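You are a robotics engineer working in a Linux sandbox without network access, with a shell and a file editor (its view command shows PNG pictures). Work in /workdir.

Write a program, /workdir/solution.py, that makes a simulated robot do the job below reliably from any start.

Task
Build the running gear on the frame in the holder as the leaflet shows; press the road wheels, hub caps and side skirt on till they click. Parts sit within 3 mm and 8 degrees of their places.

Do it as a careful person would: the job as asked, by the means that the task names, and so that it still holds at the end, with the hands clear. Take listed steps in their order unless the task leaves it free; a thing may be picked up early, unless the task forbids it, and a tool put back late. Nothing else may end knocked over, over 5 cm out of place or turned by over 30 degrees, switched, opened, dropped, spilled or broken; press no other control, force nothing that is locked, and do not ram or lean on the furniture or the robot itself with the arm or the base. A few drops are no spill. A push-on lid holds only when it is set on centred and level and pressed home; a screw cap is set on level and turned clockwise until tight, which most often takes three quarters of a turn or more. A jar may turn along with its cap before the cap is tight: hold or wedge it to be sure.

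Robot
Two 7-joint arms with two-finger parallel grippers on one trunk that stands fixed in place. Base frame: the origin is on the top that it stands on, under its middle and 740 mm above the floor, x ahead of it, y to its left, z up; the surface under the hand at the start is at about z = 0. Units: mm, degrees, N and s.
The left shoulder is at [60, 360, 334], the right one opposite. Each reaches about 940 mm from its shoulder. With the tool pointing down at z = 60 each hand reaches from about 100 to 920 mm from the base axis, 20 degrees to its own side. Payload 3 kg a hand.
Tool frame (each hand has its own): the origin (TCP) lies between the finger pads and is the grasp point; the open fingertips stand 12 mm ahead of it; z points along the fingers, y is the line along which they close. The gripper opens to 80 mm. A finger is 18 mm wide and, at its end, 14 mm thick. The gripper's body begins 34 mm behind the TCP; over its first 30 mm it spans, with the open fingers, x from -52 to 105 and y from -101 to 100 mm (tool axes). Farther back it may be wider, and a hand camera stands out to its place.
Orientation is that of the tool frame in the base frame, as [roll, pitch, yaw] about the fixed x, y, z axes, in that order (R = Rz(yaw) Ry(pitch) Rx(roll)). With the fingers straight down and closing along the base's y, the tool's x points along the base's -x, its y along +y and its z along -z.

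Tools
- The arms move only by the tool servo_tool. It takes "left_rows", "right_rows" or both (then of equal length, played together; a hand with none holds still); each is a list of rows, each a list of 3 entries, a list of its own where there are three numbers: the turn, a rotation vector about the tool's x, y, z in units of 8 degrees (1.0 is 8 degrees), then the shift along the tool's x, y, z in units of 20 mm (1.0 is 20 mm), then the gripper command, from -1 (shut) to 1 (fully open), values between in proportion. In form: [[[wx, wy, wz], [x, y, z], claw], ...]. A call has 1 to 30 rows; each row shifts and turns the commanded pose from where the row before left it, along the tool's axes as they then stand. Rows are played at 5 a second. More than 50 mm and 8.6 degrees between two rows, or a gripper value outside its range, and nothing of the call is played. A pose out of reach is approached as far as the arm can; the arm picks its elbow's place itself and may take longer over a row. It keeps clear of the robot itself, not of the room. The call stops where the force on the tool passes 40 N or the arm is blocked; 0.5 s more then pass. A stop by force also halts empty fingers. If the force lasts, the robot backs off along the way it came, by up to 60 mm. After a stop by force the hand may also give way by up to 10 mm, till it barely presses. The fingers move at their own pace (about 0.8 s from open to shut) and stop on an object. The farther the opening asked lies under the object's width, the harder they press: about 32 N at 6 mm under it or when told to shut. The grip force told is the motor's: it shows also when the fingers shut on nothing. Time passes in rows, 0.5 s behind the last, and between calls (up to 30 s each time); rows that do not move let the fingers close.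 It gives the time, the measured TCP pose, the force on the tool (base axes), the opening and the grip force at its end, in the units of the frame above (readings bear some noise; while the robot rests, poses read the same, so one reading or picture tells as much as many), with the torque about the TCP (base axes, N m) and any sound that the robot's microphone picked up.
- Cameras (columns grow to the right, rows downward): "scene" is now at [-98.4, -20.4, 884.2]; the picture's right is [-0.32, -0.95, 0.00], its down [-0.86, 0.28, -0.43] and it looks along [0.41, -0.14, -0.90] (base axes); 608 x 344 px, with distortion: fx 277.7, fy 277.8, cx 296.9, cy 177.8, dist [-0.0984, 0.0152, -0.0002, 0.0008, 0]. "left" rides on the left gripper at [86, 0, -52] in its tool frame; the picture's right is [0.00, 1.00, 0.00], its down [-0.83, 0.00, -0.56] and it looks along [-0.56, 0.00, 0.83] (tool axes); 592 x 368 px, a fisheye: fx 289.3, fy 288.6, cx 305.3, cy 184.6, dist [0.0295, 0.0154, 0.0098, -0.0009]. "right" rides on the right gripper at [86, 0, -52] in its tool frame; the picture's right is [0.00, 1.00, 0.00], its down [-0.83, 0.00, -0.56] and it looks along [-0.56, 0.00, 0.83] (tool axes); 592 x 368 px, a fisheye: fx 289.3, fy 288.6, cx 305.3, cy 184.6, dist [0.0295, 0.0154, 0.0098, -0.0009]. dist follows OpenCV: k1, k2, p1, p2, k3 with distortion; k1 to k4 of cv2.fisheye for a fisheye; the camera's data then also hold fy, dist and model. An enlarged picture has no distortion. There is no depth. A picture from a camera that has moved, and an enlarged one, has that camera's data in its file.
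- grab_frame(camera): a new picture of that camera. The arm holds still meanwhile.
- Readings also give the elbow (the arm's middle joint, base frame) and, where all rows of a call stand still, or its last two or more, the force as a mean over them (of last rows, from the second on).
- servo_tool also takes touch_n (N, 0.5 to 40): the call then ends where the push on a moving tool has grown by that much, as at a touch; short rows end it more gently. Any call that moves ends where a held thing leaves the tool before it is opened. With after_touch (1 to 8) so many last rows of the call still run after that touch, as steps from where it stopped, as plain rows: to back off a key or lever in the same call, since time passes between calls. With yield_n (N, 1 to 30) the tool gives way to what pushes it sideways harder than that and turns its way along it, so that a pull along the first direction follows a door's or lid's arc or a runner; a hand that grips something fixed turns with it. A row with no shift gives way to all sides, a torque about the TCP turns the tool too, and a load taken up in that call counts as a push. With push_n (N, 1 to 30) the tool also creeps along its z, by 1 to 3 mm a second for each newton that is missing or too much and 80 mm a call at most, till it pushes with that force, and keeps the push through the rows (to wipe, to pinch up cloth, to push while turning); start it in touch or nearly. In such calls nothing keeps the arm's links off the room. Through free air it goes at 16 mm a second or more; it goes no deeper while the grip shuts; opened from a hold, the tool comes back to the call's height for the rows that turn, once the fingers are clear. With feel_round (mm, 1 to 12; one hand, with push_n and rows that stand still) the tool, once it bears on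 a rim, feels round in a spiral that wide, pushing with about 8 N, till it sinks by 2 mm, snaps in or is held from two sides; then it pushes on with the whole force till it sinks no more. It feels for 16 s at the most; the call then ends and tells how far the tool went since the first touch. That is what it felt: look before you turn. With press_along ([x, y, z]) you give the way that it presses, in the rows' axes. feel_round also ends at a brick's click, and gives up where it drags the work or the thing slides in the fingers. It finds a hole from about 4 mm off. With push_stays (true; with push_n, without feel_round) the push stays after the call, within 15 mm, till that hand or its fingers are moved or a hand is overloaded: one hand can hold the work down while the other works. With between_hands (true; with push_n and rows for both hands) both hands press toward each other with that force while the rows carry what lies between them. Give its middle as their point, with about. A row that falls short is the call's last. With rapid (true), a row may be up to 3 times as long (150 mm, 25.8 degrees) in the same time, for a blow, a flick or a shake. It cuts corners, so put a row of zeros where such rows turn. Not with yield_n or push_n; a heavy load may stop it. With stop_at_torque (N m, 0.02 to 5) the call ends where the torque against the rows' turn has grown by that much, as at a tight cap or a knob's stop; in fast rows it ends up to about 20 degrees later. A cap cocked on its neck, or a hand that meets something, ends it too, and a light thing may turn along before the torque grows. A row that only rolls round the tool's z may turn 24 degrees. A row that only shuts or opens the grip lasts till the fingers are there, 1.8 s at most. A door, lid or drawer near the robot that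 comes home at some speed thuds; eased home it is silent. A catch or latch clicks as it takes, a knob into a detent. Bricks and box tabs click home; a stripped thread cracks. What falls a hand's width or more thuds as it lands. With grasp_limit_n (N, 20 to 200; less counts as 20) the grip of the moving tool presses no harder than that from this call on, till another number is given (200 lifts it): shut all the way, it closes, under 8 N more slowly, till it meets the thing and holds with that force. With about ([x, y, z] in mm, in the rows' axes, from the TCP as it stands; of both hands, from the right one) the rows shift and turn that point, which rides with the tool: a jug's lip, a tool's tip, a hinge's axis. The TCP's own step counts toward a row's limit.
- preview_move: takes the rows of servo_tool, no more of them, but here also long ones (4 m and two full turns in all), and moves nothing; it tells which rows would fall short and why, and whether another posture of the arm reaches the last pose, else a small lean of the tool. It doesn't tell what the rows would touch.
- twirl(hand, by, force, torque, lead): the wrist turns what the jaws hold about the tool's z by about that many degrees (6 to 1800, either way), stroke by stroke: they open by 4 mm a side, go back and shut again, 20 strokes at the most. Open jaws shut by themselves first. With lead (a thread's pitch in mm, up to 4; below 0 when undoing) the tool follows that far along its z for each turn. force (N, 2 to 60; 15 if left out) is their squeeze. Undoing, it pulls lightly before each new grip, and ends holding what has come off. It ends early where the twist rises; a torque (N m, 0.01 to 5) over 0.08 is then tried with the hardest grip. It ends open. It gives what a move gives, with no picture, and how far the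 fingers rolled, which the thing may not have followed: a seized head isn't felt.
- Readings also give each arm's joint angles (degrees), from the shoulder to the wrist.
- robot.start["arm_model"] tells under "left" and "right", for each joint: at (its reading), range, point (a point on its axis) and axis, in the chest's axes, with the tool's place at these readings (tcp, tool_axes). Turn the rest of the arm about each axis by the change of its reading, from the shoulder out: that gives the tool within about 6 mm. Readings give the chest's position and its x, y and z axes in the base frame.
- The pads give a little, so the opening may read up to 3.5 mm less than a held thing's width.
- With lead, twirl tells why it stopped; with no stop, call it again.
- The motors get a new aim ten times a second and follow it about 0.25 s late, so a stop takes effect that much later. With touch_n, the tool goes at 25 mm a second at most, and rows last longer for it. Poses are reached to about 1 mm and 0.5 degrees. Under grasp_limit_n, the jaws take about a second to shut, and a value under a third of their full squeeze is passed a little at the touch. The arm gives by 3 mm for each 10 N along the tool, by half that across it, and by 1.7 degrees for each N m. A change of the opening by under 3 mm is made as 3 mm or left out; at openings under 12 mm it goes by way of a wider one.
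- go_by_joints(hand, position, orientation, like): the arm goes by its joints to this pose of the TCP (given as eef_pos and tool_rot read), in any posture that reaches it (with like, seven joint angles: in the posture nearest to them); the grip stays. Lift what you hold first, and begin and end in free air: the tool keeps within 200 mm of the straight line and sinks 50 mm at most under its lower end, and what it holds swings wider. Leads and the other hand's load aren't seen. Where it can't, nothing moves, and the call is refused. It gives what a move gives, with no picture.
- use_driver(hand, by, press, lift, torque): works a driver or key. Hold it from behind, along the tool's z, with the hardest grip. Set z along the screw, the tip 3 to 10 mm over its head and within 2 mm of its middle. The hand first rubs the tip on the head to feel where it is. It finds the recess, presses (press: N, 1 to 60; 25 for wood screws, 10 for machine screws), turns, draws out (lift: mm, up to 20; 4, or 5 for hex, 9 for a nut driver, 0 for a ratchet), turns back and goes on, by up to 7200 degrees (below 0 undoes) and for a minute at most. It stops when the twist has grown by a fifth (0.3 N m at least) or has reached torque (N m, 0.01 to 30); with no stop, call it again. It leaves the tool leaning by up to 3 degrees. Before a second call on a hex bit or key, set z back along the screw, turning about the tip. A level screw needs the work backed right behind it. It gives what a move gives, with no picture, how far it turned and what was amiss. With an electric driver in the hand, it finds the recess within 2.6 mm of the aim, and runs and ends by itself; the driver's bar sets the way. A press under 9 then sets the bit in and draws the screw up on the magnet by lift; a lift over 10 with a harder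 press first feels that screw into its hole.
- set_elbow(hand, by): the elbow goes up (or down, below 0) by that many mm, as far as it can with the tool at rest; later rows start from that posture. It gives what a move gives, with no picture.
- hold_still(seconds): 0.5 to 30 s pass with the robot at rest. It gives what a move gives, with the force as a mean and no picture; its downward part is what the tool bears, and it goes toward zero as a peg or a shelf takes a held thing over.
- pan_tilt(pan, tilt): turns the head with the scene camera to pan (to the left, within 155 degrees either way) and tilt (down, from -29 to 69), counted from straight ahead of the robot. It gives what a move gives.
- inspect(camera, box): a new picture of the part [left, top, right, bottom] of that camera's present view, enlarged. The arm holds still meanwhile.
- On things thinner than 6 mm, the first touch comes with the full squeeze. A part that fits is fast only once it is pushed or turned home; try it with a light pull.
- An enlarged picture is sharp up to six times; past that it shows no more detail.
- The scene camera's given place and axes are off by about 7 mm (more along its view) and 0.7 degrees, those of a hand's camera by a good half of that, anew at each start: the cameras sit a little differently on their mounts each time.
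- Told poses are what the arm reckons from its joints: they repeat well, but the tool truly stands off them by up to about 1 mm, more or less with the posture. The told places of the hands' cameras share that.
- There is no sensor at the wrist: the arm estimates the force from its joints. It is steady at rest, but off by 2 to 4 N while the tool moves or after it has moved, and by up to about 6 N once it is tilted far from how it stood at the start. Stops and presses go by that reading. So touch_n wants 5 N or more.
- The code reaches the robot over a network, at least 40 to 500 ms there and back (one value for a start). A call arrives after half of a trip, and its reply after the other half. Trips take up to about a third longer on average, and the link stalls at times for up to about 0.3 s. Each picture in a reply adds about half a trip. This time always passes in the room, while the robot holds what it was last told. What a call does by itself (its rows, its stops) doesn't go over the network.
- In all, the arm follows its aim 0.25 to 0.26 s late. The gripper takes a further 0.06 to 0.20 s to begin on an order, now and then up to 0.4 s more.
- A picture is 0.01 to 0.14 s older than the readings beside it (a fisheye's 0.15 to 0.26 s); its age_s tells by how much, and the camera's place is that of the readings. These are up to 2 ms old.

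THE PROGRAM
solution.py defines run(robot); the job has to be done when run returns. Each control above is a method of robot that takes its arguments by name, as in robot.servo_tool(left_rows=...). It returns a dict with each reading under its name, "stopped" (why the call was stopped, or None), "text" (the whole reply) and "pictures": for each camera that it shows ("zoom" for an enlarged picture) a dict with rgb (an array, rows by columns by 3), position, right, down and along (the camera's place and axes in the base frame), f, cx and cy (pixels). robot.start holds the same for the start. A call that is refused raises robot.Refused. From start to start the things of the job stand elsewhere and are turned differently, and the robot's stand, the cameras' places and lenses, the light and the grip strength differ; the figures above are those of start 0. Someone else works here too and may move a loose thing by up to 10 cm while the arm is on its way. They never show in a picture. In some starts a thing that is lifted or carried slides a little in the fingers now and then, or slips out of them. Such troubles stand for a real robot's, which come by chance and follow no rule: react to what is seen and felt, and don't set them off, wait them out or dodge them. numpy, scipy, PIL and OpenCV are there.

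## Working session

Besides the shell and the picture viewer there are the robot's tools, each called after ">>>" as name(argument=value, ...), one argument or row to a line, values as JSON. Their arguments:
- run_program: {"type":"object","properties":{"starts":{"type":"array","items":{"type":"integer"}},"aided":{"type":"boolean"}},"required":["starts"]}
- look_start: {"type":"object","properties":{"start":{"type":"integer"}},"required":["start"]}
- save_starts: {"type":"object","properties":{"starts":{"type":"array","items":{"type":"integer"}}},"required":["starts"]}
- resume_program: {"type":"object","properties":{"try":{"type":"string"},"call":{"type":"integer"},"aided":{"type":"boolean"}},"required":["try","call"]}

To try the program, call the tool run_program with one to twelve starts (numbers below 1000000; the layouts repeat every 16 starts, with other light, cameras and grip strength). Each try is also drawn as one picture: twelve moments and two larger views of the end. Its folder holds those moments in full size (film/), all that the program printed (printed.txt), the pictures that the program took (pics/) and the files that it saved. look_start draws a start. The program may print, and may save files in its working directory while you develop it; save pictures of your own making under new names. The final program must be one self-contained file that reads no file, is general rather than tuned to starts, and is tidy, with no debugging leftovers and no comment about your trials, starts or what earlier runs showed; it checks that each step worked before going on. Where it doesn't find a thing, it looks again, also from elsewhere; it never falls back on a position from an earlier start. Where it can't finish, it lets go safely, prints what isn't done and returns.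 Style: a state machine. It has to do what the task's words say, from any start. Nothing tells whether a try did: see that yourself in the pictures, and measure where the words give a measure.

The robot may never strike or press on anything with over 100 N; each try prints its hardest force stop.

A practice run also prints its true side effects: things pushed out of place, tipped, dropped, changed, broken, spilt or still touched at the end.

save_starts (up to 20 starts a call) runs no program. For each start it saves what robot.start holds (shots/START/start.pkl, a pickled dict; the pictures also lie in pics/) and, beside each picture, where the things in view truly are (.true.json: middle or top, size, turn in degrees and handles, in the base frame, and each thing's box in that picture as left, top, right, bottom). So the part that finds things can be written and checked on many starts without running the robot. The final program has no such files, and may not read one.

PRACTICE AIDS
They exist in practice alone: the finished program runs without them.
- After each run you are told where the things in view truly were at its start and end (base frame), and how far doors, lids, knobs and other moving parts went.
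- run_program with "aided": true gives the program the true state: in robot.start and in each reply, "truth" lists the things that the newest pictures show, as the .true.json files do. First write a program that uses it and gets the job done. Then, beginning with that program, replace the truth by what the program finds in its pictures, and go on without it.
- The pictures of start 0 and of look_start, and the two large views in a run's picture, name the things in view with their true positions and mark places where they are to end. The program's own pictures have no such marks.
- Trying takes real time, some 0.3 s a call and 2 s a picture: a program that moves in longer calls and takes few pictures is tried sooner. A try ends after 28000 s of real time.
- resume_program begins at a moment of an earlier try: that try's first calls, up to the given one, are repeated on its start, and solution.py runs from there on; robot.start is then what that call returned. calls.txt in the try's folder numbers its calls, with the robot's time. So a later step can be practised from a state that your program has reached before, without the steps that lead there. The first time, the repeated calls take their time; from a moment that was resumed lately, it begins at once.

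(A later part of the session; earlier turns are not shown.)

```bash
cd /workdir; cat dev/src/d_arm.py; cat dev/dbg.py; cat dev/dv.py; cat dev/t15.py
```

```text
# ------------------------------------------------------------------ the arms

TOOL_DOWN = np.diag([-1.0, 1.0, -1.0])
FINGERTIP = 12.0
GIVE = 0.33  # mm that the arm yields along the tool for each N
LIGHT_PUSH = 6  # a hard push is eased to this before it is taken off

# Where the wrist moves freely: its distance from its own base, and the least from the other's.
WRIST = (0, 0, 207)
EASY_REACH, BERTH = (300, 788), 178


class Arm:
    """One arm. In its hand's frame z is up, the fingers close along y, and the camera is at -x."""

    def __init__(self, robot, name):
        self.robot, self.name = robot, name
        self.side = 1 if name == 'left' else -1
        shoulder = robot.start['arm_model'][name]['point'][0]
        self.base = np.add(robot.start['chest position'], shoulder)[:2]
        self.aim = pose()
        self.read(robot.start)
        self.aim, self.first_at, self.opening = self.at.copy(), self.at, min(self.gap, 80.0)
        self.mount, self.cast, self.frame = np.zeros(6), np.zeros(2), None
        self.easy_yaw, self.is_parked, self.clicks = -90 * self.side, False, 0
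        self.rest_pose = pose(400, 380 * self.side, 450, self.easy_yaw)

    def winding(self, at):
        """How far the hand is turned inward from pointing away from the arm's base."""
        azimuth = np.degrees(np.arctan2(at[1] - self.base[1], at[0] - self.base[0]))
        return wrapped(self.side * (azimuth - at[3]) - 45) + 45, azimuth

    def unwound(self, at):
        """The same pose, with the yaw that the wrist gets to without passing its stop."""
        winding, azimuth = self.winding(at)
        return pose(*at[:3], azimuth - self.side * winding, *at[4:])

    def may_take(self, at):
        """The wrist may not lean far out to the arm's own side: the elbow would follow, to the wall."""
        winding, azimuth = self.winding(at)
        outward = self.side * to_local(pose(*at[:3], azimuth), to_base(at, WRIST))[1]
        return self.strain(at) < 35 and -112 < winding < 204 and outward < 75

    def strain(self, at):
        """How far the hand's pose takes the wrist out of its easy reach."""
        wrist = to_base(at, WRIST)
        own, other = apart(wrist, self.base), apart(wrist, self.base * (1, -1))
        return max(0, EASY_REACH[0] - own, own - EASY_REACH[1], BERTH - other)

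    def read(self, reply):
        tool = Rotation.from_euler('xyz', reply[self.name + '_tool_rot'], degrees=True)
        self.at = pose_of(reply[self.name + '_eef_pos'], tool.as_matrix() @ TOOL_DOWN, self.aim[3])
        self.gap, self.was_stopped = reply[self.name + '_finger_gap'], bool(reply.get('stopped'))
        self.is_twisted = abs(reply[self.name + '_joint angles'][2]) > 50

    def rows(self, stops, pace, swing):
        """Rows that lead from the present aim through the stops in straight lines."""
        rows, here = [], self.aim
        for stop in stops:
            way = stop - here
            count = max(1, np.linalg.norm(way[:3]) / pace, np.linalg.norm(way[3:]) / swing)
            for step in np.linspace(here, stop, int(np.ceil(count)) + 1)[1:]:
                axes = rotation(here) @ TOOL_DOWN
                turn = Rotation.from_matrix(axes.T @ rotation(step) @ TOOL_DOWN)
                rows.append([(turn.as_rotvec(degrees=True) / 8).tolist(),
                             ((step - here)[:3] @ axes / 20).tolist(), self.opening / 40 - 1])
                here = step
        return rows

    def play(self, rows, **options):
        for first in range(0, len(rows), 30):
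            reply = self.robot.servo_tool(**{self.name + '_rows': rows[first:first + 30]}, **options)
            self.clicks += 'snap' in str(reply.get('heard'))
            if reply['stopped']:
                break
        return reply

    def go(self, *stops, pace=45.0, swing=8.0, rest=1, **options):
        """Moves through the stops, and tells whether the hand got to the last."""
        moving = np.ptp([self.aim, *stops], axis=0) > 1e-6
        reply = self.play(self.rows([*stops] + [stops[-1]] * rest, pace, swing), **options)
        self.aim = stops[-1].copy()
        self.read(reply)
        astray = np.abs(self.at - self.aim) > (3, 3, 6, 1, 1, 1)
        if reply['stopped']:
            astray |= moving
        self.aim[astray] = self.at[astray]
        return not (reply['stopped'] or astray.any())

    def swing_to(self, goal):
        """Goes to a pose in free air by the joints, into the posture with the elbow on top."""
        winding, azimuth = self.winding(goal)
        tool = Rotation.from_matrix(rotation(goal) @ TOOL_DOWN).as_euler('xyz', degrees=True)
        try:
            reply = self.robot.go_by_joints(
                hand=self.name, position=goal[:3].tolist(), orientation=tool.tolist(),
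                like=[-self.side * azimuth, 0, 0, 140, 0, 45, -winding])
        except self.robot.Refused:
            return False
        self.aim = self.unwound(goal)
        self.read(reply)
        if reply['stopped']:
            self.aim = self.at.copy()
        return not reply['stopped']

    def rise_to(self, z, **options):
        return self.go(at_height(self.aim, z), **options)

    def touch_down(self, z, force=7.0, pace=3.0):
        """Goes down to z or until it touches something, and tells whether it did touch."""
        self.rise_to(z, pace=pace, rest=0, touch_n=force)
        return self.was_stopped

    def touches_twice(self, z, **options):
        """As touch_down, but the joints' friction is not taken for a touch, as it doesn't come again."""
        return self.touch_down(z, **options) and (self.at[2] < z + 2.5 or self.touch_down(z, **options))

    def settle(self, goal, tolerance):
        """Steers the hand to where it reads the goal; its joints stick by about a millimetre."""
        for _ in range(5):
            miss = goal - self.at
            if (np.abs(miss) <= tolerance).all():
                break
            self.go(self.aim + miss * (np.abs(miss) > np.divide(tolerance, 2)))

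    def press(self, force, *stops, rest=8, **options):
        """Pushes down with a force, through any stops, and then takes the push off again."""
        end = stops[-1] if stops else self.aim
        reply = self.play(self.rows([*stops] + [end] * rest, 4.0, 1.0), push_n=force, **options)
        self.aim = end.copy()
        if force > 3 * LIGHT_PUSH and not reply['stopped']:
            reply = self.play(self.rows([end] * 4, 1.0, 1.0), push_n=LIGHT_PUSH)
        self.read(reply)
        if self.was_stopped:
            self.aim = self.at.copy()
        else:
            self.aim[2] = self.at[2] - GIVE * max(0.0, reply[self.name + '_force'][2])
            self.rise_to(self.at[2], pace=3.0, rest=0)

    def grip(self, opening):
        self.opening = opening
        self.read(self.play(self.rows([self.aim], 1.0, 1.0)))

    def reaches(self, *stops):
        rows = self.rows(stops, 200.0, 45.0)
        return 'every row is in reach' in self.robot.preview_move(**{self.name + '_rows': rows})['text']

    def picture(self):
        return self.robot.grab_frame(camera=self.name)['pictures'][self.name]

    def view(self):
        return View(self.picture(), self.mount, self.cast)

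    def close_view(self, point=(0, 0, 0), size=(180, 130)):
        """An enlarged view round a point in the hand's frame."""
        wide = View(self.robot.start['pictures'][self.name], self.mount)
        middle = wide.project(to_base(self.first_at, point))
        corner = np.clip(middle - np.divide(size, 2) + (0, 5), 0, wide.size - size).astype(int)
        picture = self.robot.inspect(camera=self.name, box=[*corner.tolist(), *(corner + size).tolist()])
        return View(picture['pictures']['zoom'], self.mount, self.cast)


# ---- development logging
import pickle as _pk
_LOG = open('log.txt', 'w')
def _l(*a): print(*a, file=_LOG, flush=True)
np.set_printoptions(suppress=True, precision=1, linewidth=250)
_NOW = [0.0]; _N = [0]
class _Rob:
    def __init__(s, r): s._r = r; s.start = r.start; s.Refused = r.Refused
    def __getattr__(s, n):
        f = getattr(s._r, n)
        def g(**k):
            r = f(**k); _N[0] += 1
            _NOW[0] = r.get('time', _NOW[0])
            if n == 'servo_tool':
                side = 'left' if 'left_rows' in k else 'right'
                opt = {a: b for a, b in k.items() if 'rows' not in a}
                if r['stopped'] or r.get('heard') or opt:
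                    _l(f"      #{_N[0]} {opt} pos {np.array(r[side+'_eef_pos'])} F {np.array(r[side+'_force'])} gap {r[side+'_finger_gap']} heard {r.get('heard')} stop {str(r['stopped'])[:110]}")
            if n == 'servo_tool' and abs(r[side + '_elbow'][1]) > 500: _l(f"      #{_N[0]} ELBOW {side} {r[side + '_elbow']} hand {r[side + '_eef_pos']}")
            if n == 'go_by_joints' and (r['stopped'] or r.get('heard')): _l(f"      #{_N[0]} joints {k['hand']} stop {str(r['stopped'])[:100]} heard {r.get('heard')}")
            if n == 'preview_move' and 'every row is in reach' not in r['text']: _l('      preview', r['text'][:200])
            return r
        return g
def _wrap(name):
    f = getattr(Job, name)
    def g(self):
        n0 = _N[0]; r = f(self); p = self.plan
        x = ''
        if name == 'choose' and p: x = f"{self.seat.name if self.seat else ''} {p.purpose.name} {p.arm.name} part {p.part.at[:4]} start {p.start()} open {p.opening:.0f} room {p.room:.1f} end {p.hand(p.goal)} tilt {p.part.tilt:.0f}>{p.tilt:.0f}"
        elif name == 'hunt': x = ' '.join(str(q[:4]) for q in self.suspects)
        elif name == 'examine': x = ' '.join(f'{q.kind.name} {q.at} tilt {q.tilt:.0f}' for q in self.table.loose if q.is_examined)
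        elif name in ('search', 'approach', 'recover', 'sweep'): x = ' '.join(f"{q.kind.name[:4]}{q.at[:3 if q.kind.is_round else 4]}" for q in (self.table.loose if name == 'search' else self.fresh))
        elif name == 'calibrate': x = f"{[(a.frame, a.mount) for a in self.arms]} leaflet {self.table.leaflet}"
        elif p: x = f"at {p.arm.at} gap {p.arm.gap} tw {int(p.arm.is_twisted)}" + (f" part-seat {(composed(p.arm.at, self.held) - self.seat_pose())[:3]}" if self.held is not None else '')
        _l(f"{_NOW[0]:6.1f} #{n0}-{_N[0]} {name} -> {r.name} {x}")
        return r
    setattr(Job, name, g)
for _s in State:
    if hasattr(Job, _s.name.lower()): _wrap(_s.name.lower())
_fit = fit_thing
def fit_thing(view, kind, guess, spread, span, *a):
    r = _fit(view, kind, guess, spread, span, *a)
    if a: _l(f"      fit {kind.name} guess {guess} -> {np.round(r[0], 2).tolist()} sup {r[1]:.2f} inview {r[2]:.2f}")
    return r
def run(robot):
    job = Job(_Rob(robot))
    try: job.run()
    finally: _pk.dump({a.name: (a.frame, a.mount, a.cast) for a in job.arms} | {'scene': (job.table.frame, job.head_mount, job.head_cast)}, open('cal.pkl', 'wb'))
# offline helpers
import pickle, json, glob, os, sys, time
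from PIL import Image, ImageDraw
for f in sorted(glob.glob('/workdir/dev/src/[a-e]_*.py')): exec(compile(open(f).read(), f, 'exec'))
np.set_printoptions(suppress=True, precision=2, linewidth=200)
def pk(path):
    return list(pickle.load(open(path,'rb'))['pictures'].values())[0]
def draw(view, edges, at, scale=1, box=None, reach=.5):
    im = cv2.resize(view.picture['rgb'], None, fx=scale, fy=scale, interpolation=cv2.INTER_CUBIC)
    allp=[]
    for t in tracings(view, edges, at):
        t.follow(at, reach); m=t.misfit(at)
        for p, tr, mm in zip(t.pixels(at), t.trust, m):
            q=(p+.5)*scale-.5; allp.append(q)
            cv2.circle(im, (int(round(q[0]*16)), int(round(q[1]*16))), 20, (0,255,0) if tr>.5 and abs(mm)<2.5 else (255,0,0), -1, cv2.LINE_AA, 4)
    if box and allp:
        c=(np.min(allp,0)+np.max(allp,0))/2
        im=cv2.getRectSubPix(im,(box,box),(float(round(c[0])),float(round(c[1]))))
    return im
def sheet(ims, cols, name='a', labels=None, rot=True):
    h=max(i.shape[0] for i in ims); w=max(i.shape[1] for i in ims)
    M=np.zeros(((len(ims)+cols-1)//cols*h, cols*w, 3), np.uint8)
    for k,i in enumerate(ims):
        if i.ndim==2: i=np.dstack([i]*3)
        i=np.ascontiguousarray(i[::-1,::-1] if rot else i)
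        if labels: cv2.putText(i,labels[k],(3,14),cv2.FONT_HERSHEY_SIMPLEX,.45,(255,255,0),1,cv2.LINE_AA)
        M[k//cols*h:k//cols*h+i.shape[0], k%cols*w:k%cols*w+i.shape[1]]=i
    Image.fromarray(M).save(f'/workdir/pics/{name}.png')
def load(run,name):
    p=json.load(open(f'/workdir/runs/{run}/pics/{name}.json')); p['rgb']=np.array(Image.open(f'/workdir/runs/{run}/pics/{name}.png').convert('RGB'))
    for k in('position','right','down','along'): p[k]=np.array(p[k])
    return p
def cal(run): return pickle.load(open(f'/workdir/runs/{run}/cal.pkl','rb'))
def hand_of(p):
    # hand pose from a hand camera's wide picture
    y=p['right']; a=p['along']; d=p['down']; ang=np.arctan2(.56,.83)
    zt=np.cos(ang)*a-np.sin(ang)*d; xt=np.cross(y,zt)
    return p['position']-86*xt+52*zt, np.column_stack([-xt,y,-zt])
exec(open('t5.py').read())
class R: pass
def arms_for(s):
    r=R(); r.start=pickle.load(open(f'/workdir/shots/{s}/start.pkl','rb')); A=[Arm(r,n) for n in('left','right')]
    for a in A: a.aim=a.at=pose(400,380*a.side,450,-90*a.side); a.is_parked=True
    return A
def table_for(s):
    T=[]
    for f in glob.glob(f'/workdir/shots/{s}/pics/*.true.json'):
        for t in json.load(open(f))['things']:
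            if t['name'] in KEY and not any(u['name']==t['name'] and apart(u['centre'],t['centre'])<5 for u in T): T.append(t)
    P=lambda t,z:pose(*t['centre'][:2],z,wrapped(t['yaw']+90))
    tb=Table(P([t for t in T if KEY[t["name"]] is FRAME][0],0),arms_for(s))
    for t in T:
        k=KEY[t['name']]
        if k is TRAY: tb.trays.append(pose(*t['centre'][:2],2,t['yaw']))
        elif k is LEAFLET: tb.leaflet=composed(P(t,0),pose(-66.5))
        elif k is not FRAME: tb.loose.append(Part(k,P(t,t['foot_top_z'][0])*[1,1,1,not k.is_round,0,0]))
    return tb
if __name__=='__main__':
  for s in range(16):
    A=arms_for(s); tb=table_for(s); out=[]; t0=time.time()
    for seat in tb.seats:
        for k in range(4):
            p=next(plans_for(tb,A,seat),None)
            if p is None: out.append('NONE '+seat.name); break
            st=p.start()
            if not seat.kind.is_round: out.append(f"| {seat.name[:5]} {p.purpose.name} {p.arm.name[0]} off{np.hypot(*p.grip[:2]):.0f} u{p.arm.winding(st)[0]:.0f} r{p.room:.1f} o{p.opening-seat.kind.width:.0f} L{p.lean}"+('' if p.purpose is Purpose.SEAT else f" d{np.round((p.goal-p.part.at)[[0,1,3]]).astype(int).tolist()}"))
            else: out.append(f"{p.arm.name[0]}{st[3]+90*p.arm.side:.0f}"+(f"!{apart(st,p.arm.base):.0f}" if p.arm.strain(st) else "")+(f"[F p{p.grip[4]:.0f} r{p.room:.0f} d{np.round((p.goal-p.part.at)[:2]).astype(int).tolist()}]" if p.purpose is Purpose.STAGE else ""))
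            p.arm.at=p.hand(p.goal)
            for a in A:
                a.is_parked=a is not p.arm
            if p.purpose is Purpose.SEAT: tb.loose.remove(p.part); break
            p.part.at=p.goal
        seat.is_filled=True
    print(s,' '.join(out),round(time.time()-t0,1))
```

```bash
cd /workdir; grep -E "calibrate|search ->|survey" runs/041_start1607/log.txt | cut -c1-900 | head -12; echo; grep -E "calibrate|search ->|survey" runs/040_start1607/log.txt | cut -c1-900 | head; tail -30 runs/041_start1607/log.txt | cut -c1-300
```

```text
   9.5 #0-7 survey -> CALIBRATE 
  47.7 #7-25 calibrate -> SEARCH [(array([381.3,  40.2,   0. ,   0.1,   0. ,   0. ]), array([-3.6, -3.6, -3.8,  0.2, -0.1, -0.2])), (array([378.7,  39.5,   0. ,  -0.1,   0. ,   0. ]), array([-3. ,  1.2,  1.7,  0. , -0.2,  0.7]))] leaflet [557.1  -6.8   0.   -0.1   0.    0. ]
  53.5 #25-30 search -> CHOOSE road[407.2 344.1   6. ] road[ 305.5 -255.4    6. ] road[ 225.9 -245.     6. ] road[ 384.9 -265.8    6. ] road[486.9 332.2   6. ] road[566.4 320.2   6. ] spro[ 335.6 -331.9    6. ] idle[537.5 397.4   6. ] hub [458.2 409.5   6. ] hub [ 256.3 -321.5    6. ] trac[238.1  -9.3   2.  194.4] side[484.2  39.1   2.    6.6]
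 450.9 #307-310 search -> CHOOSE side[484.1  39.1   2.    6.7]
 450.9 #310-313 search -> CHOOSE side[484.1  39.1   2.    6.6]
 450.9 #313-316 search -> HUNT side[484.1  39.1   2.    6.7]
 450.9 #319-322 search -> CHOOSE side[484.1  39.1   2.    6.7]
 450.9 #322-325 search -> CHOOSE side[484.1  39.1   2.    6.6]

   9.5 #0-7 survey -> CALIBRATE 
  47.8 #7-25 calibrate -> SEARCH [(array([381.4,  40.2,   0. ,   0.1,   0. ,   0. ]), array([-3.6, -3.6, -4. ,  0.3, -0.1, -0.1])), (array([378.6,  39.5,  -0. ,  -0. ,   0. ,   0. ]), array([-3. ,  1.2,  1.6,  0.1, -0.3,  0.7]))] leaflet [572.4 -19.2   0.    0.1   0.    0. ]
  54.2 #25-30 search -> CHOOSE road[407.4 344.    6. ] road[566.2 319.7   6. ] road[ 225.6 -244.7    6. ] road[486.7 331.7   6. ] road[ 304.9 -255.2    6. ] road[ 384.2 -265.8    6. ] spro[ 335.  -331.7    6. ] idle[537.5 396.9   6. ] hub [458.4 409.3   6. ] hub [ 255.8 -321.3    6. ] trac[238.1  -9.    2.  194.4] side[483.7  38.9   2.    6.6]
 503.0 #362-367 search -> CHOOSE trac[237.9  -9.2   2.  194.3] side[483.7  38.8   2.    6.6]
 415.3 #284-285 choose -> GRASP track SEAT left part [239.3  -8.7   2.  194.4] start [ 253.2  -62.9   16.5 -255.6    0.     0. ] open 69 room 15.5 end [374.   95.8  28.5 -90.    0.    0. ] tilt 0>0
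      #287 {'touch_n': 7.0} pos [253.6 -64.   35.5] F [-2.2 -0.7  1. ] gap 69.2 heard None stop None
      #289 {'touch_n': 7.0} pos [253.  -62.9  17. ] F [-2.  -1.3  1.1] gap 69.2 heard None stop None
 424.6 #285-290 grasp -> CARRY at [ 252.9  -62.9   17.  -255.3    0.2   -0.2] gap 52.8 tw 0 part-seat [-136.6  -49.   -12.2]
 431.2 #290-291 carry -> ALIGN at [253.6  94.8  81.5 -89.7   0.   -0.1] gap 52.8 tw 0 part-seat [-121.5   -1.4   52.5]
      fit track guess [ 56.   0. -15.  90.   0.   0.] -> [55.31, -0.1, -13.7, 89.75, -0.14, 0.0] sup 0.72 inview 0.40
      fit track guess [ 56.   0. -15.  90.   0.   0.] -> [55.32, -0.1, -13.71, 89.75, -0.13, 0.0] sup 0.71 inview 0.40
      fit track guess [ 56.   0. -15.  90.   6.   0.] -> [59.72, 0.51, -15.64, 90.64, 4.74, 0.0] sup 0.43 inview 0.43
      fit track guess [ 56.   0. -15.  90.  -6.   0.] -> [57.5, 0.59, -11.07, 90.78, -4.18, 0.0] sup 0.51 inview 0.39
 436.6 #291-295 align -> INSERT at [375.   95.3  57.9 -89.7   0.1   0.2] gap 52.8 tw 0 part-seat [-0.1 -0.2 30.1]
      #296 {'touch_n': 9} pos [374.8  95.2  29. ] F [-1.1  0.   4.5] gap 52.8 heard None stop None
 440.4 #295-296 insert -> PRESS at [374.8  95.2  29.  -89.8   0.2   0. ] gap 52.8 tw 0 part-seat [-0.4 -0.3  1.1]
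      #297 {'push_n': 8} pos [375.2  95.1  29. ] F [-3.3 -1.3  9.3] gap 52.8 heard None stop None
 443.6 #296-298 press -> RELEASE at [375.1  95.7  29.  -89.8   0.1   0.2] gap 52.8 tw 0 part-seat [-0.1  0.2  1.2]
 446.9 #298-301 release -> CHECK at [374.6  95.7  85.5 -89.6  -0.1  -0.1] gap 60.8 tw 0
      fit track guess [374.   39.8  14.    0.    0.    0. ] -> [373.31, 39.52, 13.86, 0.02, 0.0, 0.0] sup 0.52 inview 0.89
 450.9 #301-307 check -> CHOOSE at [399.9 379.8 449.6 -90.    0.    0.1] gap 60.8 tw 0
 450.9 #307-307 choose -> SEARCH side skirt SEAT left part [239.3  -8.7   2.  194.4] start [ 253.2  -62.9   16.5 -255.6    0.     0. ] open 69 room 15.5 end [374.   95.8  28.5 -90.    0.    0. ] tilt 0>0
 450.9 #307-310 search -> CHOOSE side[484.1  39.1   2.    6.7]
 450.9 #310-310 choose -> SEARCH side skirt SEAT left part [239.3  -8.7   2.  194.4] start [ 253.2  -62.9   16.5 -255.6    0.     0. ] open 69 room 15.5 end [374.   95.8  28.5 -90.    0.    0. ] tilt 0>0
 450.9 #310-313 search -> CHOOSE side[484.1  39.1   2.    6.6]
 450.9 #313-313 choose -> SEARCH side skirt SEAT left part [239.3  -8.7   2.  194.4] start [ 253.2  -62.9   16.5 -255.6    0.     0. ] open 69 room 15.5 end [374.   95.8  28.5 -90.    0.    0. ] tilt 0>0
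 450.9 #313-316 search -> HUNT side[484.1  39.1   2.    6.7]
 450.9 #316-319 hunt -> EXAMINE 
 450.9 #319-319 examine -> SEARCH 
 450.9 #319-322 search -> CHOOSE side[484.1  39.1   2.    6.7]
 450.9 #322-322 choose -> SEARCH side skirt SEAT left part [239.3  -8.7   2.  194.4] start [ 253.2  -62.9   16.5 -255.6    0.     0. ] open 69 room 15.5 end [374.   95.8  28.5 -90.    0.    0. ] tilt 0>0
 450.9 #322-325 search -> CHOOSE side[484.1  39.1   2.    6.6]
 450.9 #325-325 choose -> SEARCH side skirt SEAT left part [239.3  -8.7   2.  194.4] start [ 253.2  -62.9   16.5 -255.6    0.     0. ] open 69 room 15.5 end [374.   95.8  28.5 -90.    0.    0. ] tilt 0>0
 450.9 #325-325 withdraw -> END at [399.9 379.8 449.6 -90.    0.    0.1] gap 60.8 tw 0
```

```bash
cd /workdir; cat dev/src/c_parts.py
```

```text
# ------------------------------------------------------------------ the kit

WHEEL_PINS = [(-11, y) for y in (-100, -60, -20, 20, 60, 100)]
IDLER_PIN, SPROCKET_PIN = (1, 139), (1, -139)
POSTS = [(29, 85), (29, -85)]
SKIRT_HOLES = [(9, 85), (9, -85)]
MAT_TOP, TRAY_FLOOR, PLATE_TOP = 2.0, 6.0, 13.0
WHEEL_PIN_TOP, END_PIN_TOP, POST_TOP = 26.2, 37.2, 42.0


@dataclass(eq=False)
class Kind:
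    """The shape and looks of a thing.

    Its stencil names a channel and the distances from the outline at which that channel is
    high and at which it is low. Its turns are the yaws, and its slides the lengthwise shifts,
    that the stencil can't tell apart. It counts as seen where the share `least` of its edges
    in view is found. Its rough edges are of use only once its pose is nearly known.
    """
    name: str
    outline: np.ndarray
    height: float
    stencil: tuple
    edges: list
    turns: tuple = (0,)
    slides: tuple = (0,)
    least: float = 0.72
    rough_edges: tuple = ()

    def __post_init__(self):
        self.width, self.length = np.ptp(self.outline[:, :2], axis=0)
        self.is_round = self.length < 1.1 * self.width

    def in_full(self):
        return replace(self, edges=[*self.edges, *self.rough_edges])

    def rise(self, tilt):
        """How far the thing stands above and below its middle when it is tilted."""
        return np.abs([np.sin(np.radians(tilt)), np.cos(np.radians(tilt))]) @ (self.width, self.height) / 2


@dataclass(eq=False)
class Part:
    """A loose part. One that has fallen is turned from its pose by the tilt, about y at its middle."""
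    kind: Kind
    at: np.ndarray
    tilt: float = 0.0
    is_examined: bool = False

    def top(self):
        return self.at[2] + self.kind.height / 2 + self.kind.rise(self.tilt)


def flat(channel, contour, z):
    return Edge(channel, contour, ((0, z),))


def faces(channel, contour, *heights, slack=0.25):
    """A contour on a part's top, on its underside, or on both."""
    return [Edge(channel, contour, ((0, z),), facing=1 if z else -1, slack=slack) for z in heights]


def swing_arm(pin):
    """The light arm that is moulded on the frame beside a road wheel's pin."""
    corners = [(8.5, -2.45, 0), (18.9, -2.45, 0), (18.9, 2.45, 0), (8.5, 2.45, 0)]
    corners = to_base(pose(*pin, yaw=40.3), corners)[:, :2]
    return np.vstack([segment(corners[i], corners[i + 1], 2) for i in range(3)])


def tooth(yaw):
    corners = [(12.1, -1.7, 0), (13.8, -1.4, 0), (13.8, 1.4, 0), (12.1, 1.7, 0)]
    corners = to_base(pose(yaw=yaw), corners)[:, :2]
    return np.vstack([segment(corners[i], corners[i + 1], 2) for i in range(3)])


def track_loop(thickness, spacing):
    """The track's inner face, or the loop that lies that thickness outside it."""
    pulleys = [(7, -139, 15), (7, 139, 15), (-5, 100, 17), (-5, -100, 17)]
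    return belt([(x, y, radius + thickness) for x, y, radius in pulleys], spacing)


PLATE = rectangle(36.9, 164.8, 8)
FRAME = Kind('frame', PLATE, PLATE_TOP, ('tan', (-25, -15, -6), (5, 10, 18)), [
    flat('light', PLATE, PLATE_TOP),
    flat('light', np.vstack([swing_arm(pin) for pin in WHEEL_PINS]), 13.6),
    flat('light', np.vstack([circle(1.8, pin, 6) for pin in WHEEL_PINS]), WHEEL_PIN_TOP),
], turns=(0, 180))

WHEEL = Kind('road wheel', circle(16), 16, ('light', (-12, -9, -6), (-1.5,)), [
    flat('light', circle(13.0), 16),
])

IDLER_SIDE = ((-1.2, 16), (0, 14.8), (0, 0.4), (-0.4, 0))
IDLER = Kind('idler', circle(14), 16, ('olive', (-8, -5, -2), (10, 14)), [
    Edge('dark', circle(14), IDLER_SIDE),
    flat('light', hollow(circle(3.25, count=24)), 16),
], rough_edges=(Edge('olive', circle(14), IDLER_SIDE),))

SPROCKET = Kind('sprocket', circle(14), 16, ('steel', (-7, -4), (10, 14)), [
    flat('light', hollow(circle(4.9, count=36)), 16),
    flat('light', np.vstack([tooth(yaw) for yaw in range(0, 360, 30)]), 15.6),
], turns=(-10, -5, 0, 5, 10, 15))

CAP_SIDE = ((-7, 11), (-3.5, 10.6), (0, 9.15), (0, 0))
CAP = Kind('hub cap', circle(7.5), 11, ('red', (-5, -2), (9,)), [Edge('red', circle(7.5), CAP_SIDE)])

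TRACK = Kind('track', track_loop(4.5, 6), 18, ('dark', (-2.5,), (-20, 14)), [
    Edge('dark', hollow(track_loop(0, 4)), ((0, 18), (0, 0))),
    Edge('light', hollow(track_loop(0, 6)), ((0, 18),), is_crease=True),
], turns=(0, 180), slides=(0, -16, 16), least=0.6,
    rough_edges=(Edge('dark', track_loop(4.3, 3), ((0, 17), (0, 1))),))

SKIRT = Kind('side skirt', rectangle(17, 118, 5), 9, ('tan', (-3, -8), (7, 12)), [
    flat('light', rectangle(17, 118, 5), 9),
    flat('light', np.vstack([hollow(circle(3.75, hole, 20)) for hole in SKIRT_HOLES]), 9),
], turns=(0, 180))

TRAY = Kind('tray', rectangle(85, 135, 4), 11, ('blue', (-3, -9), (3, 9)), [
    Edge('blue', rectangle(85, 135, 10), ((0, 11), (0, 4))),
], least=0.45)

# The leaflet is known by the foot of its face, which leans back.
LEAFLET_LEAN, LEAFLET_TOP = 0.53, 265
LEAFLET = Kind('leaflet', rectangle(30, 210, 10), 0, ('steel', (-2, -6, -12), (4, 8, 14)), [
    flat('steel', segment((-26, 200), (-26, -200), 8), 0),
])

# How the parts look when they may lie any way up. The last edges tell their two faces apart.
FALLEN = {
    WHEEL: replace(WHEEL, stencil=('dark', (-14, -10, -6), (8, 12)), edges=[
        Silhouette('dark', circle(16), ((-0.8, 16), (0, 15), (0, 1), (-0.8, 0)), slack=0.3),
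        *faces('light', circle(13, count=32), 16, 0), *faces('any', circle(3.2, count=16), 0)]),
    IDLER: replace(IDLER, edges=[
        Silhouette('any', circle(14), IDLER_SIDE, slack=0.3),
        *faces('any', circle(3.25, count=16), 16, 0), *faces('any', circle(10.7, count=16), 16)]),
    SPROCKET: replace(SPROCKET, edges=[
        Silhouette('any', circle(13.3), ((0, 16), (0, 0)), slack=0.45),
        *faces('any', circle(4.9, count=32), 16, 0),
        *faces('light', hollow(circle(5.55, count=40)), 0, slack=0.08)]),
    CAP: replace(CAP, edges=[
        Silhouette('red', circle(7.5), CAP_SIDE, slack=0.3), *faces('any', circle(2.8, count=16), 0)]),
    TRACK: replace(TRACK, edges=[replace(edge, slack=0.4) for edge in TRACK.in_full().edges]),
    SKIRT: replace(SKIRT, stencil=('tan', (-6, -12), (7, 12)), least=0.86, edges=[
        Silhouette('any', SKIRT.outline, ((0, 9), (0, 0)), slack=0.3),
        *faces('light', SKIRT.edges[1].contour, 9, 0)]),
}


# ------------------------------------------------------------------ finding things

def likely_places(view, kind, area, floor, count):
    """The best few poses of the kind's stencil within the area, taken to lie on that floor."""
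    step = 1.5 if kind.is_round else 3.0
    channel, highs, lows = kind.stencil
    image, shown, places = view.plan(channel, area, floor + kind.height, step)
    if not shown.any():
        return []
    image = cv2.GaussianBlur(np.where(shown, image, np.median(image[shown])), (0, 0), 0.7)
    half = int((np.hypot(kind.width, kind.length) / 2 + 1.5 * max(lows)) / step) + 2
    yaws = [0] if kind.is_round else range(-90, 270 if kind is TRACK else 90, 3)
    scores = []
    for yaw in yaws:
        kernel = np.zeros((2 * half + 1, 2 * half + 1), np.float32)
        for distances, sign in ((highs, 1), (lows, -1)):
            points = np.vstack([raised(grown(kind.outline, by), 0) for by in distances])
            cells = np.rint(to_base(pose(yaw=yaw), points)[:, :2] / step).astype(int) + half
            np.add.at(kernel, tuple(cells.T), sign / len(cells))
        scores.append(cv2.filter2D(image, -1, kernel, borderType=cv2.BORDER_REPLICATE))
    score, turn, found = np.max(scores, 0), np.argmax(scores, 0), []
    while len(found) < count and score.max() > 0.15:
        cell = np.unravel_index(score.argmax(), score.shape)
        found.append(pose(*places[cell], floor, yaws[turn[cell]]))
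        score[np.linalg.norm(places - places[cell], axis=-1) < 0.8 * kind.width] = 0
    return found


def lowered(view, kind, at, floor):
    """The pose on that floor at which the thing's top shows where it does at `at`."""
    x, y, _ = along_ray(view, at[:3] + (0, 0, kind.height), floor + kind.height)
    return pose(x, y, floor, *at[3:])


def fit_thing(view, kind, guess, spread, span, turns=None, arrange=lambda values: values):
    """The best of the fits that begin at the guess, turned each way that it may lie."""
    reaches = (2, 1, 0.5, 0.3) if kind.is_round else (5, 3, 1.5, 0.8, 0.5)
    spread = np.multiply(spread, [1, 1, 1, len(kind.turns) > 1 or not kind.is_round, 1, 1])
    fits = [adjust([view], kind.edges, guess + pose(yaw=turn), spread, span, reaches, arrange)
            for turn in turns or kind.turns]
    return max(fits, key=lambda fit: fit[1])


def find(views, kind, area, floor_at, count):
    """Poses of the things of a kind that lie in the area, the best seen first."""
    found, span = [], 5 if kind.is_round else 12
    spread = 20, 20, 0.2 if kind.is_round else 0, 6, 0, 0
    for view in views:
        for place in likely_places(view, kind, area, MAT_TOP, count):
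            guess = lowered(view, kind, place, floor_at(place))
            fits = [fit_thing(view, kind, composed(guess, pose(y=slide)), spread, span)
                    for slide in kind.slides]
            at, support, in_view = max(fits, key=lambda fit: fit[1])
            if support > kind.least and in_view > 0.4:
                found.append((support + 0.2 * in_view, at))
    kept = []
    for _, at in sorted(found, key=lambda fit: -fit[0]):
        if all(apart(at, other) > 0.7 * kind.length for other in kept):
            kept.append(at)
    return kept


def find_fallen(views, kind, place, head):
    """The part that views from several sides show where the head saw a change, or None.

    It may lie any way up, and on top of other things. A long part's faces aren't told apart.
    """
    def arrange(values):
        middle = pose(z=kind.height / 2)
        return composed(composed(values * (1, 1, 1, 1, 0, 1), middle + pose(pitch=values[4])), -middle)

    def fit(guess, span):
        spread = 20, 20, 15, 30, 30, 0 if kind.is_round else 10
        return adjust(views, FALLEN[kind].edges, guess, spread, span, (6, 4, 3, 2, 1, 0.6), arrange)

    def worth(fit):
        (_, _, z, _, tilt, roll), support, in_view = fit
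        lowest = z + kind.height / 2 - kind.rise(tilt) - kind.length / 2 * abs(np.sin(np.radians(roll)))
        return (support - 0.4) * in_view - max(0, place[2] - 3 - lowest) / 200

    turns = (0, 45, 90, 135) if kind.is_round else (0, 180)
    tilts = range(-170, 180, 45) if kind.is_round else [0] if kind is TRACK else range(-80, 81, 40)
    heights, spans = ([5], [25]) if kind.is_round else ([0, 12, 24, 36], [25, 8])
    found = max((fit(lowered(head, kind, place, place[2] + z) + pose(yaw=turn, pitch=tilt), span)
                 for turn, tilt, z, span in product(turns, tilts, heights, spans)), key=worth)
    nudges = [sign * nudge for nudge in np.diag([4, 8, 6, 2, 12, 4]) for sign in (1, -1)]
    for nudge in [] if kind.is_round else 2 * nudges:
        found = max(found, fit(found[0] + nudge, 0), key=worth)
    if kind.is_round:
        found = max(found, fit(found[0] + pose(pitch=180), 0), key=worth)
    values, support, in_view = found
    if support < FALLEN[kind].least - 0.1 or in_view < 0.25:
        return None
    at, tilt = values * (1, 1, 1, 1, 0, 1), wrapped(values[4])
    if abs(tilt) > 90 and not kind.is_round:
        at, tilt = at * (1, 1, 1, 1, 0, -1) + pose(yaw=180), -wrapped(tilt + 180)
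    if abs(wrapped(tilt, 180)) < 8:
        at[3], tilt = 0 if kind.is_round else at[3], 180.0 * (abs(tilt) > 90)
    return Part(kind, at, tilt, is_examined=True)


def shows_print(view, at):
    """Tells whether a skirt at that pose shows its camouflage; its underside is plain."""
    pixels = view.project(to_base(at, list(product(range(-11, 3), range(-70, 70), [SKIRT.height]))))
    redness = view.sample(view.shade(), pixels[None, view.shows(pixels)])[0, :, 0]
    return np.ptp(np.percentile(redness, (3, 97))) > 0.12


def colour_cast(view, frame):
    """The camera's colour cast, as the frame's plate shows it."""
    pixels = view.project(to_base(frame, raised(grown(PLATE, -12), PLATE_TOP)))
    shades = view.sample(view.shade(), pixels[None, view.shows(pixels)])[0]
    return view.cast + np.median(shades, 0) - PLATE_SHADE


def calibrate(pictures, frame, frame_spread, mount_spread):
    """Fits the frame's pose and the camera's mount error to pictures of the bare frame."""
    views = [View(picture) for picture in pictures]

    def arrange(values):
        for view in views:
            view.remount(values[6:])
        return values[:6]

    prior, spread = np.r_[frame, np.zeros(6)], np.r_[frame_spread, mount_spread]
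    fits = [adjust(views, FRAME.edges, prior, spread, span, (5, 4, 3, 2, 1, 0.5, 0.5), arrange)
            for span in (0, 6, 10, 15, 25)]
    values, support, _ = max(fits, key=lambda fit: fit[1])
    arrange(values)
    cast = np.mean([colour_cast(view, values[:6]) for view in views], 0)
    return values[:6], values[6:], cast, support
```

```bash
cd /workdir; cat dev/src/b_vision.py; cat dev/t5.py
```

```text
# ------------------------------------------------------------------ pictures

# Shades are pairs (log R/G, log B/G): a middle and a width, with the plate balanced to PLATE_SHADE.
PLATE_SHADE = np.array([0.05, -0.15])
SHADES = {
    'tan': ((0.06, -0.24), 0.10),
    'olive': ((-0.19, -0.29), 0.14),
    'steel': ((-0.03, 0.05), 0.14),
    'blue': ((-0.40, 0.62), 0.25),
    'red': ((0.55, 0.10), (0.25, 0.8)),
}
DEEPEST_SHADE = (0.55, 0.62)


class View:
    """A picture with its camera, corrected by that camera's mount error and colour cast."""

    def __init__(self, picture, mount=np.zeros(6), cast=np.zeros(2)):
        self.picture, self.cast, self.channels = picture, cast, {}
        self.colour = cv2.GaussianBlur(picture['rgb'].astype(np.float32), (0, 0), 0.6)
        self.size = np.array(self.colour.shape[1::-1])
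        self.focal = np.array([picture['f'], picture.get('fy', picture['f'])])
        self.centre = np.array([picture['cx'], picture['cy']])
        self.remount(mount)

    def remount(self, mount):
        axes = np.array([self.picture[name] for name in ('right', 'down', 'along')], float)
        self.origin = self.picture['position'] + mount[:3] @ axes
        self.axes = rotation(mount) @ axes

    def project(self, points):
        """Pixels of base points; those behind the lens land far outside the picture."""
        x, y, z = np.moveaxis((points - self.origin) @ self.axes.T, -1, 0)
        lens = self.picture.get('dist')
        if self.picture.get('model') == 'fisheye':
            radius = np.hypot(x, y) + 1e-9
            angle = np.minimum(np.arctan2(radius, z), 1.5)
            gain = angle * np.polyval([*lens[::-1], 1], angle ** 2) / radius
            u, v = x * gain, y * gain
        else:
            u, v = x / np.maximum(z, 1e-3), y / np.maximum(z, 1e-3)
            if lens is not None:
                k1, k2, p1, p2, k3 = lens
                square = np.minimum(u * u + v * v, 3.0)
                gain = np.polyval([k3, k2, k1, 1], square)
                u, v = (u * gain + 2 * p1 * u * v + p2 * (square + 2 * u * u),
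                        v * gain + 2 * p2 * u * v + p1 * (square + 2 * v * v))
        return np.stack([u, v], -1) * self.focal + self.centre

    def shows(self, pixels, margin=4):
        return ((pixels > margin) & (pixels < self.size - 1 - margin)).all(-1)

    def shade(self):
        logs = np.log(cv2.GaussianBlur(self.colour, (0, 0), 0.8) + 6)
        return logs[..., [0, 2]] - logs[..., [1]] - self.cast.astype(np.float32)

    def channel(self, name):
        """An image that drops by about 1 where one leaves a region of that name.

        The one named 'any' has three layers, and changes by about 1 at any clear edge.
        """
        if name not in self.channels:
            if name in SHADES:
                middle, width = SHADES[name]
                offset = (np.minimum(self.shade(), DEEPEST_SHADE) - middle) / width
                image = np.exp(-0.5 * (offset ** 2).sum(-1))
            elif name == 'any':
                image = np.log(self.colour + 6) / 0.5
            else:
                image = np.log(self.colour.mean(-1) + 6) / (0.35 if name == 'light' else -0.35)
            self.channels[name] = image.astype(np.float32)
        return self.channels[name]

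    @staticmethod
    def sample(image, pixels):
        pixels = np.clip(pixels, -1e4, 1e4).astype(np.float32)
        return cv2.remap(image, pixels, None, cv2.INTER_LINEAR, borderMode=cv2.BORDER_REPLICATE)

    def plan(self, name, area, z, step):
        """A channel as seen from straight above over area (x0, x1, y0, y1) at height z."""
        x, y = np.meshgrid(np.arange(*area[:2], step), np.arange(*area[2:], step), indexing='ij')
        pixels = self.project(np.stack([x, y, np.full(x.shape, z)], -1))
        return self.sample(self.channel(name), pixels), self.shows(pixels), np.stack([x, y], -1)


class Change:
    """What a fixed camera's views show now and didn't show earlier, but for some known balls."""

    def __init__(self, views, earlier_views, balls):
        self.pairs, self.balls, self.origin = list(zip(views, earlier_views)), balls, views[0].origin

    def plan(self, name, area, z, step):
        total, count = 0, 0
        for now, earlier in self.pairs:
            image, shown, places = now.plan(name, area, z, step)
            total, count = total + shown * (image - earlier.plan(name, area, z, step)[0]), count + shown
        for middle, radius in self.balls:
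            total[np.linalg.norm(places - along_ray(self, middle, z)[:2], axis=-1) < radius] = 0
        return np.maximum(total / np.maximum(count, 1), 0).astype(np.float32), count > 0, places


def along_ray(view, point, z):
    """The point at the height z that the view shows in the same place."""
    return point + (point - view.origin) * (z - point[2]) / (point[2] - view.origin[2])


@dataclass
class Edge:
    """A level contour of a part, swept along a convex profile of (outward, height) corners.

    It shows from above, or from below if it faces down. A crease lies between a top and a wall,
    and shows only where the wall faces the eye. The slack is how true it is to the real part.
    """
    channel: str
    contour: np.ndarray
    profile: tuple
    is_crease: bool = False
    facing: int = 1
    slack: float = 0.12

    def seen_from(self, eye):
        """The points that show, in the part's frame, with the ways along the edge and outward."""
        out, z = np.array(self.profile, float).T
        toward = ((eye[:2] - self.contour[:, :2]) * self.contour[:, 2:]).sum(1)
        corner = np.argmax((out - toward[:, None]) / np.maximum(eye[2] - z, 1), axis=1)
        shown = (toward > 0.2 * eye[2]) | (not self.is_crease)
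        shown &= self.facing * (eye[2] - z[0]) > 0.2 * np.linalg.norm(eye)
        points = raised(grown(self.contour, out[corner, None]), z[corner])[shown]
        outward = raised(self.contour[shown, 2:], 0.0)
        return points, np.cross(outward, [0, 0, 1]), outward


class Silhouette(Edge):
    """The outline of a convex body, from whichever side it is seen."""

    def seen_from(self, eye):
        corners = np.vstack([raised(grown(self.contour, out), z) for out, z in self.profile])
        ahead = (corners - eye).mean(0, keepdims=True)
        spots = (corners - eye) @ null_space(ahead) / ((corners - eye) @ ahead.T)
        ring = cv2.convexHull(spots.astype(np.float32), returnPoints=False)[:, 0]
        ring = np.append(ring, ring[0])
        run = np.cumsum(np.linalg.norm(spots[ring] - spots[np.roll(ring, 1)], axis=1))
        marks = np.linspace(0, run[-1], len(self.contour), endpoint=False)
        points = np.column_stack([np.interp(marks, run, values) for values in corners[ring].T])
        return points, np.roll(points, 1, 0) - np.roll(points, -1, 0), points - corners.mean(0)


class Tracing:
    """Where a picture shows one edge of a part that is taken to stand at a given pose."""

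    def __init__(self, view, edge, at):
        points, along, outward = edge.seen_from(to_local(at, view.origin))
        shown = view.shows(view.project(to_base(at, points)))
        self.view, self.edge, self.points = view, edge, points[shown]
        along, outward = (view.project(to_base(at, self.points + 0.1 * way[shown])) - self.pixels(at)
                          for way in (along, outward))
        self.along = along / np.linalg.norm(along, axis=1, keepdims=True)
        normals = self.along[:, ::-1] * [1, -1]
        self.normals = normals * np.sign((normals * outward).sum(1, keepdims=True))
        self.scale = view.focal[0] / np.linalg.norm(to_base(at, self.points) - view.origin, axis=1)

    def pixels(self, at):
        return self.view.project(to_base(at, self.points))

    def contrast(self, pixels, span):
        """How much the channel drops across the edge at each of the pixels, from 0 to 1."""
        image, step = self.view.channel(self.edge.channel), (self.normals * span[:, None])[:, None]
        drop = self.view.sample(image, pixels - step) - self.view.sample(image, pixels + step)
        return np.clip(np.linalg.norm(drop, axis=-1) if image.ndim == 3 else drop, 0, 1)

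    def follow(self, at, reach):
        """Finds the sharpest fitting edge within reach (mm) of each point."""
        start, limit = self.pixels(at), np.maximum(reach * self.scale, 1.6)
        offsets = np.arange(-np.ceil(limit.max()) - 1.5, np.ceil(limit.max()) + 1.6, 0.5)
        line = start[:, None] + offsets[:, None] * self.normals[:, None]
        colours = sum(self.view.sample(self.view.colour, line + side * self.along[:, None])
                      for side in (-1, 0, 1))
        slope = np.linalg.norm(colours[:, 2:] - colours[:, :-2], axis=-1)
        before, here, after = slope[:, :-2], slope[:, 1:-1], slope[:, 2:]
        offsets, line = offsets[2:-2], line[:, 2:-2]
        contrast = self.contrast(line, np.clip(0.3 * self.scale, 1.7, 3.0))
        nearness = np.clip(1.5 - np.abs(offsets) / limit[:, None], 0, 1)
        worth = (here >= before) & (here > after) & (nearness > 0.5)
        worth = worth * contrast * nearness * np.sqrt(here)
        best = np.arange(len(start)), worth.argmax(1)
        bend = np.minimum(before - 2 * here + after, -1e-6)[best]
        offset = offsets[best[1]] + 0.25 * np.clip((before - after)[best] / bend, -1, 1)
        self.targets = start + offset[:, None] * self.normals
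        self.trust = (worth[best] > 0) * np.clip(4 * contrast[best] - 0.6, 0, 1)
        return self

    def misfit(self, at):
        """The distance of each point from its edge, in units of the expected error."""
        miss = ((self.pixels(at) - self.targets) * self.normals).sum(1)
        return miss / np.hypot(0.35, self.edge.slack * self.scale)


def tracings(view, edges, at):
    every = (Tracing(view, edge, at) for edge in edges)
    return [tracing for tracing in every if len(tracing.points)]


def best_shift(view, edges, at, span):
    """The pose within span (mm) of `at`, at its height and turn, where the edges fit best."""
    ticks, step = np.linspace(-span, span, 21, retstep=True)
    shifts = np.stack(np.meshgrid(ticks, ticks, [0.0]), -1).reshape(-1, 3)
    score = -1e-3 * np.linalg.norm(shifts, axis=1)
    for tracing in tracings(view, edges, at):
        pixels = view.project(to_base(at, tracing.points)[:, None] + shifts)
        score += tracing.contrast(pixels, np.maximum(0.7 * step * tracing.scale, 1.5)).sum(0)
    return at + pose(*shifts[np.argmax(score)])


def adjust(views, edges, prior, spread, span, reaches, arrange=lambda values: values):
    """Fits values, which `arrange` turns into a pose, so that the edges meet the pictures.

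    Each picture is first searched within span (mm); then the edges are followed within each
    of the reaches in turn. Values with a spread of 0 stay at their prior. Returns the values,
    the share of the points in view that lie on an edge, and the share that is in view.
    """
    values, free = np.array(prior, float), np.flatnonzero(spread)
    weight = 1 / np.square(np.asarray(spread, float)[free])
    for reach in reaches:
        at, traced = arrange(values), []
        for view in views:
            start = best_shift(view, edges, at, span) if span else at
            traced += [tracing.follow(start, reach) for tracing in tracings(view, edges, start)]
        if not traced:
            return values, 0.0, 0.0

        def misfits(trial):
            trial_at = arrange(trial)
            return np.concatenate([tracing.misfit(trial_at) for tracing in traced])

        misfit, trust = misfits(values), np.concatenate([tracing.trust for tracing in traced])
        nudges = 0.01 * np.eye(len(values))[free]
        slopes = np.column_stack([(misfits(values + nudge) - misfit) / 0.01 for nudge in nudges])
        change = np.zeros(len(free))
        for tolerance in np.geomspace(5 * (reach + span), 2.5, 8):
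            say = trust / (1 + ((misfit + slopes @ change) / tolerance) ** 2) ** 2
            weighted = slopes.T * say * min(1, 30 / len(say))
            pull = weighted @ misfit + weight * (values - prior)[free]
            change = -np.linalg.solve(weighted @ slopes + np.diag(weight), pull)
        values[free] += change
        span = 0
    arrange(values)
    support = np.mean(trust * (np.abs(misfit + slopes @ change) < 2.5))
    return values, support, len(trust) / len(views) / sum(len(edge.contour) for edge in edges)
exec(open('dv.py').read())
DS={int(p.split('start')[1].split('/')[0]):pickle.load(open(p,'rb')) for p in sorted(glob.glob('/workdir/runs/01[12]_*/d.pkl'))}
KEY={'big road wheel':WHEEL,'smooth idler':IDLER,'toothed sprocket':SPROCKET,'hub cap':CAP,'moulded track':TRACK,'side skirt':SKIRT,'blue kitting tray':TRAY,'leaflet':LEAFLET,'track side frame':FRAME}
def truth(D):
    T=list(D['T'])
    for t in D['T0']:
        if t['name'] in('leaflet','track side frame') and not any(u['name']==t['name'] for u in T): T.append(t)
    return [(KEY[t['name']],t) for t in T if t['name'] in KEY]
```

```bash
cd /workdir; for r in runs/0[2-4]*; do [ -f $r/log.txt ] && echo "$(( $(echo $r | sed 's/.*start//') % 16 )) $(basename $r) $(grep -m1 'calibrate -> SEARCH' $r/log.txt | sed 's/.*leaflet//; s/  */ /g; s/0\. 0\. \]//')"; done | grep '\[' | sort -n | awk '{k=$1; $1=""; $2=""; a[k]=a[k] $0} END{for(k in a) print k, a[k]}' | sort -n | sed 's/  */ /g; s/ 0\. / /g' | cut -c1-420
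```

```text
0 [577. -85.4 0.5 [577. -85.1 0.5 [575.8 -84.8 0.5 [575.9 -84.8 0.5 [575.7 -84.8 0.5 [575.7 -85. 0.5 [575.8 -84.8 0.5 [575.8 -84.8 0.5 [576. -85.3 0.6 [575.7 -85.7 0.6
1 [583. 9.7 -0.7 [584.1 8.7 -0.8 [583.3 9.7 -0.6 [583.9 8.6 -0.7 [583.6 8.7 -0.7 [583.6 8.8 -0.7 [584. 8.6 -0.7 [582.9 8.7 -0.7 [584. 8.9 -0.8
2 [580.9 -62.6 -1.6 [581.6 -55.2 -1.7 [580.9 -62.4 -1.5 [581.6 -55.2 -1.7 [581.5 -55.1 -1.7 [581.4 -55.3 -1.6 [583.4 -56. -1.6
3 [576.5 -18.2 0.5 [577.4 -17.2 0.5 [576.6 -18. 0.5 [577. -20. 0.5 [577.4 -17.2 0.6 [577.4 -17.2 0.6 [577.5 -17.1 0.7 [576.9 -18.4 0.5
4 [581.3 -12.2 -0.1 [581. -12.1 -0.1 [581.1 -11.6 -0.1 [581.1 -12.1 -0. [581.4 -11.7 -0. [581. -11.7 -0.1 [581. -11.8 -0.2 [581.2 -11.5 0. [581.4 -11.8 -0.1
5 [577. -6. -0.8 [577. -5.8 -0.9 [577. -5.9 -0.9 [577.9 -5.6 -1. [577.7 -5.6 -1. [577.7 -5.5 -1. [577.5 -5.5 -1. [577.8 -5.6 -1. [577.1 -5.5 -1.
6 [581.6 -11.5 0. [582. -11.7 0.1 [581.2 -11.5 0. [581. -11.5 0. [581.2 -12. -0.
7 [571.6 -19.9 0.2 [571.6 -19.8 0.1 [571.4 -19.8 0.1 [571.6 -16.5 0.1 [571.6 -19.9 0.1 [572.4 -19.2 0.1 [557.1 -6.8 -0.1 [572. -18.7 0.2 [570.5 -16.1 0.2
8 [567.2 -10. -2.5 [575.5 -14.8 -2.5 [567.4 -10. -2.4 [575.5 -14.7 -2.5 [575.2 -12.2 -2.4
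9 [584.3 -42.2 -0.2 [583. -42.5 -0.3 [582.9 -42.4 -0.3 [583. -42.4 -0.3 [582.7 -42.5 -0.3
10 [531.1 -33.1 -1.8 [531.3 -33.1 -1.8 [530.1 -33.6 -1.9 [530.1 -33.5 -1.9 [530.1 -33.7 -1.9 [529.9 -33.7 -1.9 [530.2 -33.6 -1.8 [530.4 -32.1 -1.8
11 [577.9 4.9 -1. [577.9 4.9 -1. [577.9 4.9 -1. [571.4 9.2 -1.6
12 [582.5 81.9 1.3 [582.3 78.7 1.3 [582.1 81.7 1.3 [582.7 79.4 1.3 [582.7 81.5 1.2
13 [581.5 41.4 0.1 [581.7 41.4 -0. [581.6 41.6 0.1 [581.7 41.7 0.2 [580.5 40.4 -0.1 [581.9 41.2 -0. [582. 42.1 0.2
14 [579.9 54.3 -0.9 [581.5 53.3 -1. [581.5 53.3 -1.1 [580.8 54.4 -1.
15 [577.8 37.8 -1.4 [577.9 38.2 -1.4 [577.7 37.8 -1.4 [577.9 38.2 -1.3 [578.9 38.1 -1.3 [578.6 39. -1.3
```

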